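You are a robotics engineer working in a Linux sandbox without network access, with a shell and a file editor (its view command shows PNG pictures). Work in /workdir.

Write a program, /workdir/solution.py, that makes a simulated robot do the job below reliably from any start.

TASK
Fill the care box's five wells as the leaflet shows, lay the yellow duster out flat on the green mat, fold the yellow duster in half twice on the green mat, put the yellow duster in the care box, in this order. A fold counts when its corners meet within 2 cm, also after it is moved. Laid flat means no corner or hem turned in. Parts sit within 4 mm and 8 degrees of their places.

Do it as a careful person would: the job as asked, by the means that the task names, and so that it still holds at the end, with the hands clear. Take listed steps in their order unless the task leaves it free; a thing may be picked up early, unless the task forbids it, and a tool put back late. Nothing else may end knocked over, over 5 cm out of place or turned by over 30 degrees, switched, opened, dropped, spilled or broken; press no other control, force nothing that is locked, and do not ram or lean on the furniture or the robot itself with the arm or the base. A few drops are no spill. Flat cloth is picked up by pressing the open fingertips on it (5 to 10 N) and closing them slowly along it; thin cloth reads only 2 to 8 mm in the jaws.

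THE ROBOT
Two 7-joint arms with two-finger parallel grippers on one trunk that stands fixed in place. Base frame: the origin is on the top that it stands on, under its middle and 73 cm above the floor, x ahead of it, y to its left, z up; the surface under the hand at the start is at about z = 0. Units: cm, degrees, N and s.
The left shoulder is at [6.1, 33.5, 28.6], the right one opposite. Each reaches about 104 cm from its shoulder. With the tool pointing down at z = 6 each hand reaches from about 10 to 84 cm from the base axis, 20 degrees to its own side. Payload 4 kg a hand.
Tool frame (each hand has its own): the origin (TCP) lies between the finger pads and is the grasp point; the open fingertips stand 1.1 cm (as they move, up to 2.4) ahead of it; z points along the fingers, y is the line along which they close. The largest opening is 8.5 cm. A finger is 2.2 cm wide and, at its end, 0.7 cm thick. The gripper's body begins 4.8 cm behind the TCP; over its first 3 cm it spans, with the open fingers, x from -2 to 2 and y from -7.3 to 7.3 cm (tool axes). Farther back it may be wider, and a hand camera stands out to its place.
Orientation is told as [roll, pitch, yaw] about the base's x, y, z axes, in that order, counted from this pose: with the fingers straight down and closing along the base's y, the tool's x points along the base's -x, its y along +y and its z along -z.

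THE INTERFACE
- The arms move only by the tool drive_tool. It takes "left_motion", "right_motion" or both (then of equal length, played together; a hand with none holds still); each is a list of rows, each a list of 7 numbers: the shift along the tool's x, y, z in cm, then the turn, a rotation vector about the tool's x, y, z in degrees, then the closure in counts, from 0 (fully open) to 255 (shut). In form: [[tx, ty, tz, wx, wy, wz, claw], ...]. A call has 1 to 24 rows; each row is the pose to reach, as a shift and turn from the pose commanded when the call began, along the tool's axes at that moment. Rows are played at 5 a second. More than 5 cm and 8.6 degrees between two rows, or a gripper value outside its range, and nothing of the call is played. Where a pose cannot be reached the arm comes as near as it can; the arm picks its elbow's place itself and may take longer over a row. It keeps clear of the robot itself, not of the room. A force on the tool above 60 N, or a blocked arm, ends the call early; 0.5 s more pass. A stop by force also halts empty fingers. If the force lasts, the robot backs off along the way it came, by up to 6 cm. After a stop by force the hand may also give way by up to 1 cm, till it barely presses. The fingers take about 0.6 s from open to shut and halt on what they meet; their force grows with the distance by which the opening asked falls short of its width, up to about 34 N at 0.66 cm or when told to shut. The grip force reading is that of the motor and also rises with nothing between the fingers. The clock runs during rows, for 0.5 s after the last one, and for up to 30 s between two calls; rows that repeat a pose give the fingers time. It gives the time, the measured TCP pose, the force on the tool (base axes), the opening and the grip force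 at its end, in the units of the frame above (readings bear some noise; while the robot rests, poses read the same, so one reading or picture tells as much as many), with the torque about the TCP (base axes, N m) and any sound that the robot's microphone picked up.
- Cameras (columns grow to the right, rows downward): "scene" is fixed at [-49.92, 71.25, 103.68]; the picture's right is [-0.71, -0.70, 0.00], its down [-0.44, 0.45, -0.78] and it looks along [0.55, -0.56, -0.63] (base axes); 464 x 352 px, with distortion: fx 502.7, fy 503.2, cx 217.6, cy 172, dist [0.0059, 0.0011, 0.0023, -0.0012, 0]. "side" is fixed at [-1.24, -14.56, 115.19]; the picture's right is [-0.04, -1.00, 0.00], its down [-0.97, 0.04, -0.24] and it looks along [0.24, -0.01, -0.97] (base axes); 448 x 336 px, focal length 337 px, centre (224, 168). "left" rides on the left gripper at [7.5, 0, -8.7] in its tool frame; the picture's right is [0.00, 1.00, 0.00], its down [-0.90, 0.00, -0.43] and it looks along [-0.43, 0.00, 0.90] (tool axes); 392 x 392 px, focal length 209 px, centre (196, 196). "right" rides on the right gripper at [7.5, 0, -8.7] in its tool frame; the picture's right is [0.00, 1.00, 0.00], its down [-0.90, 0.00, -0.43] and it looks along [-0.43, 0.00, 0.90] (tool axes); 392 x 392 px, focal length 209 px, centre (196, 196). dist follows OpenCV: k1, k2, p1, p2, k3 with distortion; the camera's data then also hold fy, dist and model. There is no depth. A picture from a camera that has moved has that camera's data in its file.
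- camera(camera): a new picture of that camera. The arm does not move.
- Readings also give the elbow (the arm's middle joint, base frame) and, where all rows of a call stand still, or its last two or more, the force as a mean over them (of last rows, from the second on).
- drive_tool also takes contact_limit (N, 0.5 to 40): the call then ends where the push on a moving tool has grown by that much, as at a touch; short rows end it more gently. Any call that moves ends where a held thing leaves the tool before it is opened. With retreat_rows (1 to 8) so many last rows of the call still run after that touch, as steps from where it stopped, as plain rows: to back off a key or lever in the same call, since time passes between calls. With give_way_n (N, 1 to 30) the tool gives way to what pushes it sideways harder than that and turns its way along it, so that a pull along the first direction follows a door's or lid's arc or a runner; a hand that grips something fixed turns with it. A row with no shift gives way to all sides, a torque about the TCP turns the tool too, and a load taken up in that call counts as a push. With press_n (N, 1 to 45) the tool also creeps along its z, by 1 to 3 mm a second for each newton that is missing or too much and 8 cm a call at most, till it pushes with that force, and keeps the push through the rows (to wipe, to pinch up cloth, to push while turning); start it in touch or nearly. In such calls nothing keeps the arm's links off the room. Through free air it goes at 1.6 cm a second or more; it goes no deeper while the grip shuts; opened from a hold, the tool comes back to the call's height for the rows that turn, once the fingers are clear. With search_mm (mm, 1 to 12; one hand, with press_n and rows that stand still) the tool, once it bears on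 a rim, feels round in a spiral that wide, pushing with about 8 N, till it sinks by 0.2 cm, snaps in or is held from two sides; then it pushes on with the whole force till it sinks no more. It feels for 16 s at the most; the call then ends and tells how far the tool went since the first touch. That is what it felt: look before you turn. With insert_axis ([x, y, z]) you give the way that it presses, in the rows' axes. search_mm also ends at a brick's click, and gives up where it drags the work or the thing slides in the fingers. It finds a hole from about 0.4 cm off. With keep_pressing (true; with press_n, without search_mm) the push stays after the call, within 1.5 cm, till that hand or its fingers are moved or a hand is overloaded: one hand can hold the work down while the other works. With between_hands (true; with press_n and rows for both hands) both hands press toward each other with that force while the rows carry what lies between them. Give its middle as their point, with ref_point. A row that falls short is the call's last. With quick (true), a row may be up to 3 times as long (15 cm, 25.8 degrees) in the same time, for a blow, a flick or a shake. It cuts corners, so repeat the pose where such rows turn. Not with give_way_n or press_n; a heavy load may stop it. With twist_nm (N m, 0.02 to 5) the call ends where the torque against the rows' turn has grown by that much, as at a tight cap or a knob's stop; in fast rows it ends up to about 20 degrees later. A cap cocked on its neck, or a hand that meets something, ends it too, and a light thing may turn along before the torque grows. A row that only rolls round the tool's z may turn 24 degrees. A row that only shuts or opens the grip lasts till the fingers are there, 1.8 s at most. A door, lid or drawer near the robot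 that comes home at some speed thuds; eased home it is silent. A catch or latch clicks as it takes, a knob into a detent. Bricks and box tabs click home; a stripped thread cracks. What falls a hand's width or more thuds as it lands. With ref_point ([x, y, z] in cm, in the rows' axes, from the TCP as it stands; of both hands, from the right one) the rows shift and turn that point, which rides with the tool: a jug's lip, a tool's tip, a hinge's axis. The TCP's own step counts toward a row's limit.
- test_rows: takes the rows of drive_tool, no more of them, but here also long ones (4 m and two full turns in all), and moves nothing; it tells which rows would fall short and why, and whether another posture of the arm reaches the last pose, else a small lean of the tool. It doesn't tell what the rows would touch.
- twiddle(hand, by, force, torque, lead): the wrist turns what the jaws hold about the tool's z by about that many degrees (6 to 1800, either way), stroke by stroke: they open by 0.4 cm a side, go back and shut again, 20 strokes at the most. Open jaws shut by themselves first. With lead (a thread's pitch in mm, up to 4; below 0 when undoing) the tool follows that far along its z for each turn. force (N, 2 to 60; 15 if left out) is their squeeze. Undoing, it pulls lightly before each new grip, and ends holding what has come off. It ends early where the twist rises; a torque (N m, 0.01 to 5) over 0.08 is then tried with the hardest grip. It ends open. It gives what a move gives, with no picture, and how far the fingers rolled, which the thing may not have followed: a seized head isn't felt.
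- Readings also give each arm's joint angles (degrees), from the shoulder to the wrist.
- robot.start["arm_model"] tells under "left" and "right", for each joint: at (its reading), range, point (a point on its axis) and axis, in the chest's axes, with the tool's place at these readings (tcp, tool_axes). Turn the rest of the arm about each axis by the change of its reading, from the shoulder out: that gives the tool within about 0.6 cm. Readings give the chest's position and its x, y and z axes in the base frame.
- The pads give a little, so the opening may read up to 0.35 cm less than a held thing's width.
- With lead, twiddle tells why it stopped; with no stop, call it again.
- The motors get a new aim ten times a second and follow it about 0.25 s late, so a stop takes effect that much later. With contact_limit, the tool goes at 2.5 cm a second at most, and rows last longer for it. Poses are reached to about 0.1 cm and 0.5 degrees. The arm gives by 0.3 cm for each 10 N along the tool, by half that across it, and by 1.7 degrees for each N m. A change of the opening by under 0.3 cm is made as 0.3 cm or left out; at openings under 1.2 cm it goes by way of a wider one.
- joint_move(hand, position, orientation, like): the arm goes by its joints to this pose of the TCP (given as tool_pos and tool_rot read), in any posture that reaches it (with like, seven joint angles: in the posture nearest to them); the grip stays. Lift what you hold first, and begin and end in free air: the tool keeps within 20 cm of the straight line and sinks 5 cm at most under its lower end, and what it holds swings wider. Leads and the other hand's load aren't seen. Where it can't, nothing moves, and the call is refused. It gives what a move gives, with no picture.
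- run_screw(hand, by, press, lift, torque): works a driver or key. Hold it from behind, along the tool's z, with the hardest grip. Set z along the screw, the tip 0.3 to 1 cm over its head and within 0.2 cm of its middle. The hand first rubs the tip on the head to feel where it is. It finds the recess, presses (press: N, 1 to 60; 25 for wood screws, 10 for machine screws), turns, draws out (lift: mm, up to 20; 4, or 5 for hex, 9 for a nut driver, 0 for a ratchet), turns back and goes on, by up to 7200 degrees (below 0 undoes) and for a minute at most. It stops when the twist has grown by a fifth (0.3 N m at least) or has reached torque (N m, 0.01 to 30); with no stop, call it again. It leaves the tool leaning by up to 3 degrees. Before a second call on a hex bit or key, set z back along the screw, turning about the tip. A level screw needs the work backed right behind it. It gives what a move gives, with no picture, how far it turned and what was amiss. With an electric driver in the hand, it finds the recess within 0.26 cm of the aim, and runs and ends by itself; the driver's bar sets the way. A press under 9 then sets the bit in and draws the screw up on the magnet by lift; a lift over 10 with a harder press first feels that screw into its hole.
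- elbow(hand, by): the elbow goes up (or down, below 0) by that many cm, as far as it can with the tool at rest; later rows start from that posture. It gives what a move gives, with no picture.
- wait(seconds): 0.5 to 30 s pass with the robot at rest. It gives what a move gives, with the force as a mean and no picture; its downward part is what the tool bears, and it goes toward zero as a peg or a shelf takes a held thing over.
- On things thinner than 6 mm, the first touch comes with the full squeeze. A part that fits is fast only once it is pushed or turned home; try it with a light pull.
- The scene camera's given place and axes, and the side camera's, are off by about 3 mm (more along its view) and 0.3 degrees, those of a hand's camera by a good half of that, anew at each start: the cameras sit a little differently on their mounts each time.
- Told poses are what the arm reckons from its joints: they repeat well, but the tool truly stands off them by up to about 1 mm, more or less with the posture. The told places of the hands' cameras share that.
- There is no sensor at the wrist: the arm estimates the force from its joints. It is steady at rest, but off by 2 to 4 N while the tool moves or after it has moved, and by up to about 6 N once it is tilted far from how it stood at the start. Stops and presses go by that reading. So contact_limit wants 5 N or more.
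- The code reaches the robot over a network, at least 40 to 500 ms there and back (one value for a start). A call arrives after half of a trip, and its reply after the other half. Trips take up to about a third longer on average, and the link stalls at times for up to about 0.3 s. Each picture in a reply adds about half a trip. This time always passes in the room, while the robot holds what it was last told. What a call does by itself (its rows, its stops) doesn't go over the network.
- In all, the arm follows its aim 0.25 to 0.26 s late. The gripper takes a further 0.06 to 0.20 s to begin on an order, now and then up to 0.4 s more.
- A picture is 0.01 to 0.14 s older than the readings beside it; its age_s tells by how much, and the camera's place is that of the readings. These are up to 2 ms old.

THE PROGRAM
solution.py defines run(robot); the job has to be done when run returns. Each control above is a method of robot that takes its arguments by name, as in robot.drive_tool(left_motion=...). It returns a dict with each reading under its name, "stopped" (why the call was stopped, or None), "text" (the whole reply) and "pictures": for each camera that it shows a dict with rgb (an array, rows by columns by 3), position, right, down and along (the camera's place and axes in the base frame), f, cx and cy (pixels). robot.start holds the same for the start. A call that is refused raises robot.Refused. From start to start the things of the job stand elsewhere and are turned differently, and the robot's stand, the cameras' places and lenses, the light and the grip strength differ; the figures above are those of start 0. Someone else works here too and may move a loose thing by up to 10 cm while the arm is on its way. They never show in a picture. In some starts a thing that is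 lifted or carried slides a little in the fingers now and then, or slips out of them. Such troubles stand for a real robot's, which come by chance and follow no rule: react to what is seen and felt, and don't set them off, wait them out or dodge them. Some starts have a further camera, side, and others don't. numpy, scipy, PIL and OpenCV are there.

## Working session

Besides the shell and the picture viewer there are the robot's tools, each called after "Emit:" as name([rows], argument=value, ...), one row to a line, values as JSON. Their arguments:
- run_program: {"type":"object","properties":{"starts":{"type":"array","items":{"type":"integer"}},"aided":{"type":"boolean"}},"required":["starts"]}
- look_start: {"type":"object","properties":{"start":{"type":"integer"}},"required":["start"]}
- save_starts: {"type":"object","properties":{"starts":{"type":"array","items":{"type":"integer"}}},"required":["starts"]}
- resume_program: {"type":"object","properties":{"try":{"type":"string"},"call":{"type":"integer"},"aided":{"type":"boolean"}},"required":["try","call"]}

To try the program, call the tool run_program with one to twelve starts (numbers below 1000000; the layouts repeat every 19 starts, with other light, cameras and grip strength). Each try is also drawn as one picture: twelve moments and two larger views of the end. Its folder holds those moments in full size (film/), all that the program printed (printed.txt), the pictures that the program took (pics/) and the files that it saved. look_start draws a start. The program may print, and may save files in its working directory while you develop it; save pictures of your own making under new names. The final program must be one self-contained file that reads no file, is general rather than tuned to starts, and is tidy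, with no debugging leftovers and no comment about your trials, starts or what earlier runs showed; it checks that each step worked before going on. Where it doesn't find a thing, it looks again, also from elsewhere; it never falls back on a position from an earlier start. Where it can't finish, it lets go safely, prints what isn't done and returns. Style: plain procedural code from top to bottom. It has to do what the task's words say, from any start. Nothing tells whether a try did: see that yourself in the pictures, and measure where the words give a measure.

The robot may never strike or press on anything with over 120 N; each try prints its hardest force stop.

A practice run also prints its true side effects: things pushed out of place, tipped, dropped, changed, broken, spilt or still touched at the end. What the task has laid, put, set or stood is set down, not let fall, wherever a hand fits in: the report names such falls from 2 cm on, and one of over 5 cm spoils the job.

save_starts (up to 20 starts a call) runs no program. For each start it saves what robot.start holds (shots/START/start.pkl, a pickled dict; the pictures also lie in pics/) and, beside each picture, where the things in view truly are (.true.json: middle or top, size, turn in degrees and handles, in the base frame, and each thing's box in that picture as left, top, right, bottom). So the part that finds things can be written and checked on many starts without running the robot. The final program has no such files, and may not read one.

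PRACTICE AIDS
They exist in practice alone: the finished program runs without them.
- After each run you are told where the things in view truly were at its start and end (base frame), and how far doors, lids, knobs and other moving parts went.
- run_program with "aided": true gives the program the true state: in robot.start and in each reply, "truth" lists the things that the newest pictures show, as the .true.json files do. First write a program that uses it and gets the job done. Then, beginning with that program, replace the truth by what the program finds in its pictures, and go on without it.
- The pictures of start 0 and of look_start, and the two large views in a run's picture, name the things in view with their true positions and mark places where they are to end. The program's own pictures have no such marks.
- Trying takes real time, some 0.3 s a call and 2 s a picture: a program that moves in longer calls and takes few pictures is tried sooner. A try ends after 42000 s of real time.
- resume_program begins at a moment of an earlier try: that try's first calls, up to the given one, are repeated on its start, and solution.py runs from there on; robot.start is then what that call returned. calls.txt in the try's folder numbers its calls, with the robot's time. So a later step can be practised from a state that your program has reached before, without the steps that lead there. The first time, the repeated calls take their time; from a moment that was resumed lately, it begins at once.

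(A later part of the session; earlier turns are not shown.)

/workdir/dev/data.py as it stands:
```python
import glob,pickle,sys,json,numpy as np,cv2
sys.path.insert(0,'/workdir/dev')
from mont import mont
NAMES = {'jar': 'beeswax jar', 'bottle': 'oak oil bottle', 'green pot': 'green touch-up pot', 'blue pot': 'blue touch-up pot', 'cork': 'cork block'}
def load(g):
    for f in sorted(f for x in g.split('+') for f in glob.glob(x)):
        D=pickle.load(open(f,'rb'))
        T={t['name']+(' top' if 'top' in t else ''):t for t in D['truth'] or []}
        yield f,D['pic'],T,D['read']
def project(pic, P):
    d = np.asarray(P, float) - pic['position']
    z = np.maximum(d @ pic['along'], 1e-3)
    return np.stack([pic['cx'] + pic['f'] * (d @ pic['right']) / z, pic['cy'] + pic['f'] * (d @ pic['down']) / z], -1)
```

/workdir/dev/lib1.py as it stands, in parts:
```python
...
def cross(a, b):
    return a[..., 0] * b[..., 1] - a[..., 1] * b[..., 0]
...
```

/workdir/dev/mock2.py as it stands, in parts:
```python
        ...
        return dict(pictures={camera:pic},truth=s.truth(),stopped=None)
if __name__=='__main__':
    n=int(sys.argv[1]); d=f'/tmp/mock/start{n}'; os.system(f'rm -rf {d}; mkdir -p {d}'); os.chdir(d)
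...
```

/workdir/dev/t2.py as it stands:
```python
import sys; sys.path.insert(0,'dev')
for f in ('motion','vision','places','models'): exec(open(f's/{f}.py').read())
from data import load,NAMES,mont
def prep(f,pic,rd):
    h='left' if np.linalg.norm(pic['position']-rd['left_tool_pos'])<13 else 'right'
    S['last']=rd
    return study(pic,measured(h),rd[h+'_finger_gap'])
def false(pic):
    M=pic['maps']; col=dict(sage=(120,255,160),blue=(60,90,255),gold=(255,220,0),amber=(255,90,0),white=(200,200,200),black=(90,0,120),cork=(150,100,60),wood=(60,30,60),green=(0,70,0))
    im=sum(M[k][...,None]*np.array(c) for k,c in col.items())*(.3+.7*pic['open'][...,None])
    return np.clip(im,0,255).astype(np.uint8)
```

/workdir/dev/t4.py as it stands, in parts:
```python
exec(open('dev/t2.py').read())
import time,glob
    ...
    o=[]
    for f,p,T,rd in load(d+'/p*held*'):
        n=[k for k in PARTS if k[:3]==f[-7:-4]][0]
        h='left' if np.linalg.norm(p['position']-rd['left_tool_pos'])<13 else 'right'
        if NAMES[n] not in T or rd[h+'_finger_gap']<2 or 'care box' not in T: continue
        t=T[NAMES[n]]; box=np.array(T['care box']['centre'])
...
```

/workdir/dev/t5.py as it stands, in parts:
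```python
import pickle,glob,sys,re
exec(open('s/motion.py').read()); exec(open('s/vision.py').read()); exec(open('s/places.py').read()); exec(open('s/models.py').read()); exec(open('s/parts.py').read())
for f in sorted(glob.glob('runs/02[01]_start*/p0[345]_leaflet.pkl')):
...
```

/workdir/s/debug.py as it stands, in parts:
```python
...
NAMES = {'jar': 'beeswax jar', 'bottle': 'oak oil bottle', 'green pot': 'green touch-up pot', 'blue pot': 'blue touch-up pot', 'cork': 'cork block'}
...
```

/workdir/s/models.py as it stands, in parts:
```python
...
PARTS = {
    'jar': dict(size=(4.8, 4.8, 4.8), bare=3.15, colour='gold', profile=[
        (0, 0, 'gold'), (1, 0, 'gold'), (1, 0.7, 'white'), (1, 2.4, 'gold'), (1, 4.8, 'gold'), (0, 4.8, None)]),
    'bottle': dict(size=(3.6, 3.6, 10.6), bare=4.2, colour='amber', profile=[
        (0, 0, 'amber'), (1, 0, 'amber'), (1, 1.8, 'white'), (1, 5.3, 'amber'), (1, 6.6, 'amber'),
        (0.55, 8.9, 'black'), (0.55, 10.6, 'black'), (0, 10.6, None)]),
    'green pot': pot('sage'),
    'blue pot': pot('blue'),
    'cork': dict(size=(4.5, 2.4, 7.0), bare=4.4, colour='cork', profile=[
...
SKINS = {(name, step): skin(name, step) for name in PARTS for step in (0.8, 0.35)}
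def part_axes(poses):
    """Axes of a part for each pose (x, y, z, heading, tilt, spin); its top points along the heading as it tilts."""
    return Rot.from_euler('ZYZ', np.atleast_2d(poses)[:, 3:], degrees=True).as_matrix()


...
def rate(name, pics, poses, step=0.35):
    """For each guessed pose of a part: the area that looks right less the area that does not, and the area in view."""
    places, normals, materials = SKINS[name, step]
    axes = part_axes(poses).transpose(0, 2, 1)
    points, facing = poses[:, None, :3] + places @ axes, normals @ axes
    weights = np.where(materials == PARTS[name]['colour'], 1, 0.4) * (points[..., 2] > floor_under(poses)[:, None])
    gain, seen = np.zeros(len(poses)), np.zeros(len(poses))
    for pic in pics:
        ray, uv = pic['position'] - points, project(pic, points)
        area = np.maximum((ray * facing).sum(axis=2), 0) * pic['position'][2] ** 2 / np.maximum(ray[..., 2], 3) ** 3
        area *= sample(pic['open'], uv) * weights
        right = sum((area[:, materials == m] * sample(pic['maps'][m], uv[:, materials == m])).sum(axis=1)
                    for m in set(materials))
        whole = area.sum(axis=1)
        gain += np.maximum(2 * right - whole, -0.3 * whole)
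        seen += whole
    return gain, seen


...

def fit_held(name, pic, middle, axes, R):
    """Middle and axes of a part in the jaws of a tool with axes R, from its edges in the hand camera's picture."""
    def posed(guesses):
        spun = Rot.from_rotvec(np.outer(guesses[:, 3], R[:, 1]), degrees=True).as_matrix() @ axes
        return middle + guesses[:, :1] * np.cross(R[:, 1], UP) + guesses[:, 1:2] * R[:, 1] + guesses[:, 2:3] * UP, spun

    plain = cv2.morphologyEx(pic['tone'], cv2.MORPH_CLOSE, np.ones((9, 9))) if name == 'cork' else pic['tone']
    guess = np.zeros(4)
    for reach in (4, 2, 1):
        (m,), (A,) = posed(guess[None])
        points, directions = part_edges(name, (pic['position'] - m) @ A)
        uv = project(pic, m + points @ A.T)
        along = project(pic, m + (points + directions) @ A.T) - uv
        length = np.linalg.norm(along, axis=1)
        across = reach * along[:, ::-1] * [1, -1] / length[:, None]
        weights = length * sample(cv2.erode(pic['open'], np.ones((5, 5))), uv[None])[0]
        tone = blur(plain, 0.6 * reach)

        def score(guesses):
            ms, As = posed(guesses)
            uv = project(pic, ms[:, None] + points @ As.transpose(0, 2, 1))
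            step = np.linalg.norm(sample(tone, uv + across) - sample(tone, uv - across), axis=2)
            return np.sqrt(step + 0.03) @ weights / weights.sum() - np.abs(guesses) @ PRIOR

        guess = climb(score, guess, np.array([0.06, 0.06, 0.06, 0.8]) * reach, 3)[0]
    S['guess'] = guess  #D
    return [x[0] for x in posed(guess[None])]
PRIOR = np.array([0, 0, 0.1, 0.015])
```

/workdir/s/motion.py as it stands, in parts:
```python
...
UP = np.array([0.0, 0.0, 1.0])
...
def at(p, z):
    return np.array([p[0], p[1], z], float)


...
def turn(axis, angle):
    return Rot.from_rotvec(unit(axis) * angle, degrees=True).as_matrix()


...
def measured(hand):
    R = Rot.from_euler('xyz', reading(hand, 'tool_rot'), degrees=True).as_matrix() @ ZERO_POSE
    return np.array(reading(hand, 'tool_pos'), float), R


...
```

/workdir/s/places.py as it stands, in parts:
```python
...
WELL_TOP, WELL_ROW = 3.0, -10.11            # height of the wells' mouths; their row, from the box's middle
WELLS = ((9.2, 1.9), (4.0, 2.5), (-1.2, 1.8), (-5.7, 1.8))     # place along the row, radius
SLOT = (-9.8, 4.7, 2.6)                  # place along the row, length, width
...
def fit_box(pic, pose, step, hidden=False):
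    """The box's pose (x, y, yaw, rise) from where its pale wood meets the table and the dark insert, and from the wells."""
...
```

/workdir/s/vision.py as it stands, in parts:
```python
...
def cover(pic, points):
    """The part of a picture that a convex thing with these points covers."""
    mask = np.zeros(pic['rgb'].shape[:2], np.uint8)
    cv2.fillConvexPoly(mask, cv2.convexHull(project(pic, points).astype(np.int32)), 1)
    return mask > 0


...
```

View /workdir/v/a.png

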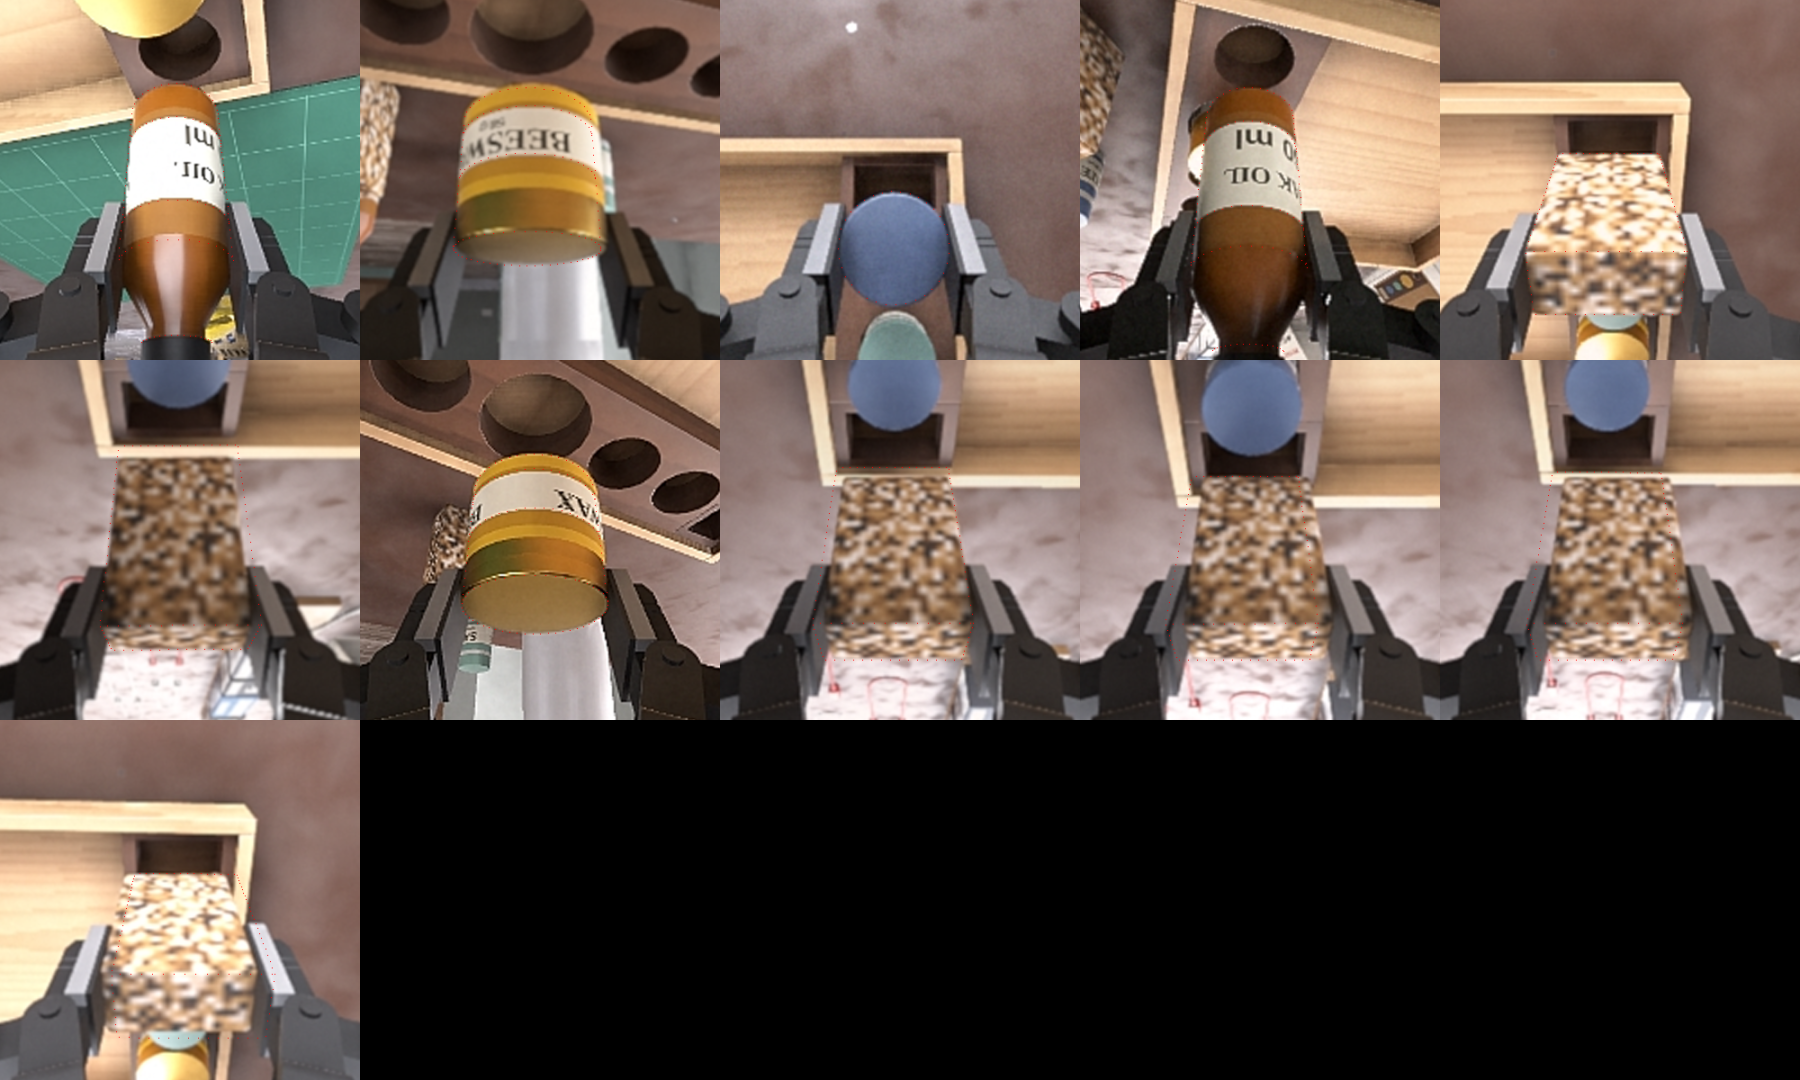

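```bash
cd /workdir; cat > dev/t6.py <<'E'
exec(open('dev/t2.py').read())
import time,glob,pickle,os
np.set_printoptions(precision=2,suppress=True,linewidth=200)
IDX={'jar':1,'bottle':0,'green pot':2,'blue pot':3,'cork':4}
if not os.path.exists('/tmp/held.pkl'):
  D=[]
  for d in sorted(sum((glob.glob(g) for g in 'runs/022_start*,runs/021_start1[26],runs/020_start*'.split(',')),[])):
    for f,p,T,rd in load(d+'/p*held*'):
        n=[k for k in PARTS if k[:3]==f[-7:-4]][0]
        h='left' if np.linalg.norm(p['position']-rd['left_tool_pos'])<13 else 'right'
        if NAMES[n] not in T or rd[h+'_finger_gap']<2 or 'care box' not in T: continue
        t=T[NAMES[n]]; box=np.array(T['care box']['centre'])
        if abs(t['centre'][0]-box[0]+10)>2 or t['tilt']>2 or '020_' in f and t['centre'][2]-PARTS[n]['size'][2]/2<3.2: continue
        pic=prep(f,p,rd); P,R=measured(h)
        m=np.array(t['centre']); A=part_axes(np.array([0,0,0,(t['yaw']+90)*(n=='cork'),0,0]))[0]
        hid=cover(pic,m+1.15*SKINS[n,0.8][0]@A.T)
        for k,t2 in T.items():
            for n2 in PARTS:
                if NAMES[n2]==k: hid|=cover(pic,np.array(t2['centre'])+1.1*SKINS[n2,0.8][0]@turn(UP,t2['yaw']+90).T)
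        b,c=fit_box(pic,[box[0]+.1,box[1]-.1,0],0.5,hid)
        del pic['maps']
        D.append((f,n,pic,R,m,A,b,box,T['care box']['yaw']+90,hid))
  pickle.dump(D,open('/tmp/held.pkl','wb'))
D=pickle.load(open('/tmp/held.pkl','rb'))
def test(names):
    E=[]; rng=np.random.default_rng(0)
    for f,n,pic,R,m,A,b,box,by,hid in D:
        if n not in names: continue
        m2,A2=fit_held(n,pic,m+rng.normal(0,.15)*np.cross(R[:,1],UP)+b[3]*UP,A,R)
        foot=m2-A2[:,2]*PARTS[n]['size'][2]/2; tf=m-UP*PARTS[n]['size'][2]/2
        w=lambda c,a:at(c,0)+turn(UP,a)@[WELL_ROW,(WELLS+(SLOT,))[IDX[n]][0],0]
        e=(foot-w(b,b[2]))-(tf-w(box,by)); e[2]-=b[3]
        E.append([IDX[n],e@np.cross(R[:,1],UP),e@R[:,1],e[2]])
    E=np.array(E)
    return ' | '.join('%s n%d %s %s max %.2f >.2:%d'%(n[:3],(E[:,0]==k).sum(),E[E[:,0]==k,1:3].mean(0),E[E[:,0]==k,1:3].std(0),np.abs(E[E[:,0]==k,1:3]).max(),(np.abs(E[E[:,0]==k,1:3]).max(1)>.2).sum()) for n,k in IDX.items() if n in names)
if __name__=='__main__':
    src=open('s/models.py').read(); src=src[src.index('def fit_held'):]
    old="plain = cv2.morphologyEx(pic['tone'], cv2.MORPH_CLOSE, np.ones((9, 9))) if name == 'cork' else pic['tone']"
    def tex(pic,k,o,w,g):
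        t=pic['tone']; r=cv2.morphologyEx(t[...,2].copy(),cv2.MORPH_GRADIENT,np.ones((k,k)))
        r=cv2.erode(cv2.morphologyEx(cv2.morphologyEx(r,cv2.MORPH_CLOSE,np.ones((k,k))),cv2.MORPH_OPEN,np.ones((o,o))),np.ones((k,k)))
        return np.dstack([w*cv2.morphologyEx(t, cv2.MORPH_CLOSE, np.ones((9, 9))), g*np.clip(r,0.08,0.3)]).astype(np.float32)
    for v in ("cv2.morphologyEx(pic['tone'], cv2.MORPH_CLOSE, np.ones((9, 9)))","tex(pic,3,11,0,4)","tex(pic,3,11,.3,4)","tex(pic,5,15,.3,4)","tex(pic,3,15,.15,4)"):
        exec(src.replace(old,"plain = %s if name == 'cork' else pic['tone']"%v))
        for pr in ([0,0,.1,.015],[.1,.1,.2,.03]):
            PRIOR[:]=pr; print(v[:22],pr,test(['cork']))
    for pr in ([0,0,.1,.015],[.03,0,.2,.03],[.08,.03,.2,.03]):
        PRIOR[:]=pr; print(pr,test(['jar','bottle','green pot','blue pot']))
E
python3 dev/t6.py
```

```text
cv2.morphologyEx(pic[' [0, 0, 0.1, 0.015] cor n24 [ 0.06 -0.03] [0.3  0.19] max 0.93 >.2:14
cv2.morphologyEx(pic[' [0.1, 0.1, 0.2, 0.03] cor n24 [ 0.04 -0.03] [0.18 0.13] max 0.49 >.2:7
tex(pic,3,11,0,4) [0, 0, 0.1, 0.015] cor n24 [-0.02  0.02] [0.17 0.09] max 0.40 >.2:8
tex(pic,3,11,0,4) [0.1, 0.1, 0.2, 0.03] cor n24 [-0.04 -0.  ] [0.16 0.09] max 0.40 >.2:4
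tex(pic,3,11,.3,4) [0, 0, 0.1, 0.015] cor n24 [0.05 0.03] [0.15 0.08] max 0.40 >.2:6
tex(pic,3,11,.3,4) [0.1, 0.1, 0.2, 0.03] cor n24 [0.03 0.  ] [0.15 0.08] max 0.40 >.2:3
tex(pic,5,15,.3,4) [0, 0, 0.1, 0.015] cor n24 [-0.03  0.01] [0.25 0.1 ] max 0.74 >.2:5
tex(pic,5,15,.3,4) [0.1, 0.1, 0.2, 0.03] cor n24 [ 0.01 -0.01] [0.14 0.08] max 0.39 >.2:2
tex(pic,3,15,.15,4) [0, 0, 0.1, 0.015] cor n24 [-0.04  0.04] [0.22 0.09] max 0.70 >.2:9
tex(pic,3,15,.15,4) [0.1, 0.1, 0.2, 0.03] cor n24 [ 0.01 -0.01] [0.14 0.08] max 0.38 >.2:3
[0, 0, 0.1, 0.015] jar n21 [0.05 0.01] [0.14 0.07] max 0.45 >.2:3 | bot n24 [-0.01 -0.  ] [0.09 0.05] max 0.31 >.2:1 | gre n20 [-0.09 -0.  ] [0.08 0.05] max 0.19 >.2:0 | blu n18 [-0.06 -0.  ] [0.13 0.07] max 0.38 >.2:1
[0.03, 0, 0.2, 0.03] jar n21 [0.05 0.02] [0.14 0.07] max 0.42 >.2:3 | bot n24 [-0.03 -0.  ] [0.05 0.05] max 0.14 >.2:0 | gre n20 [-0.08  0.  ] [0.08 0.05] max 0.18 >.2:0 | blu n18 [-0.05 -0.  ] [0.12 0.07] max 0.35 >.2:1
[0.08, 0.03, 0.2, 0.03] jar n21 [0.06 0.01] [0.11 0.05] max 0.39 >.2:2 | bot n24 [-0.03 -0.  ] [0.06 0.05] max 0.12 >.2:0 | gre n20 [-0.07 -0.  ] [0.08 0.05] max 0.18 >.2:0 | blu n18 [-0.05 -0.  ] [0.12 0.07] max 0.37 >.2:1
```

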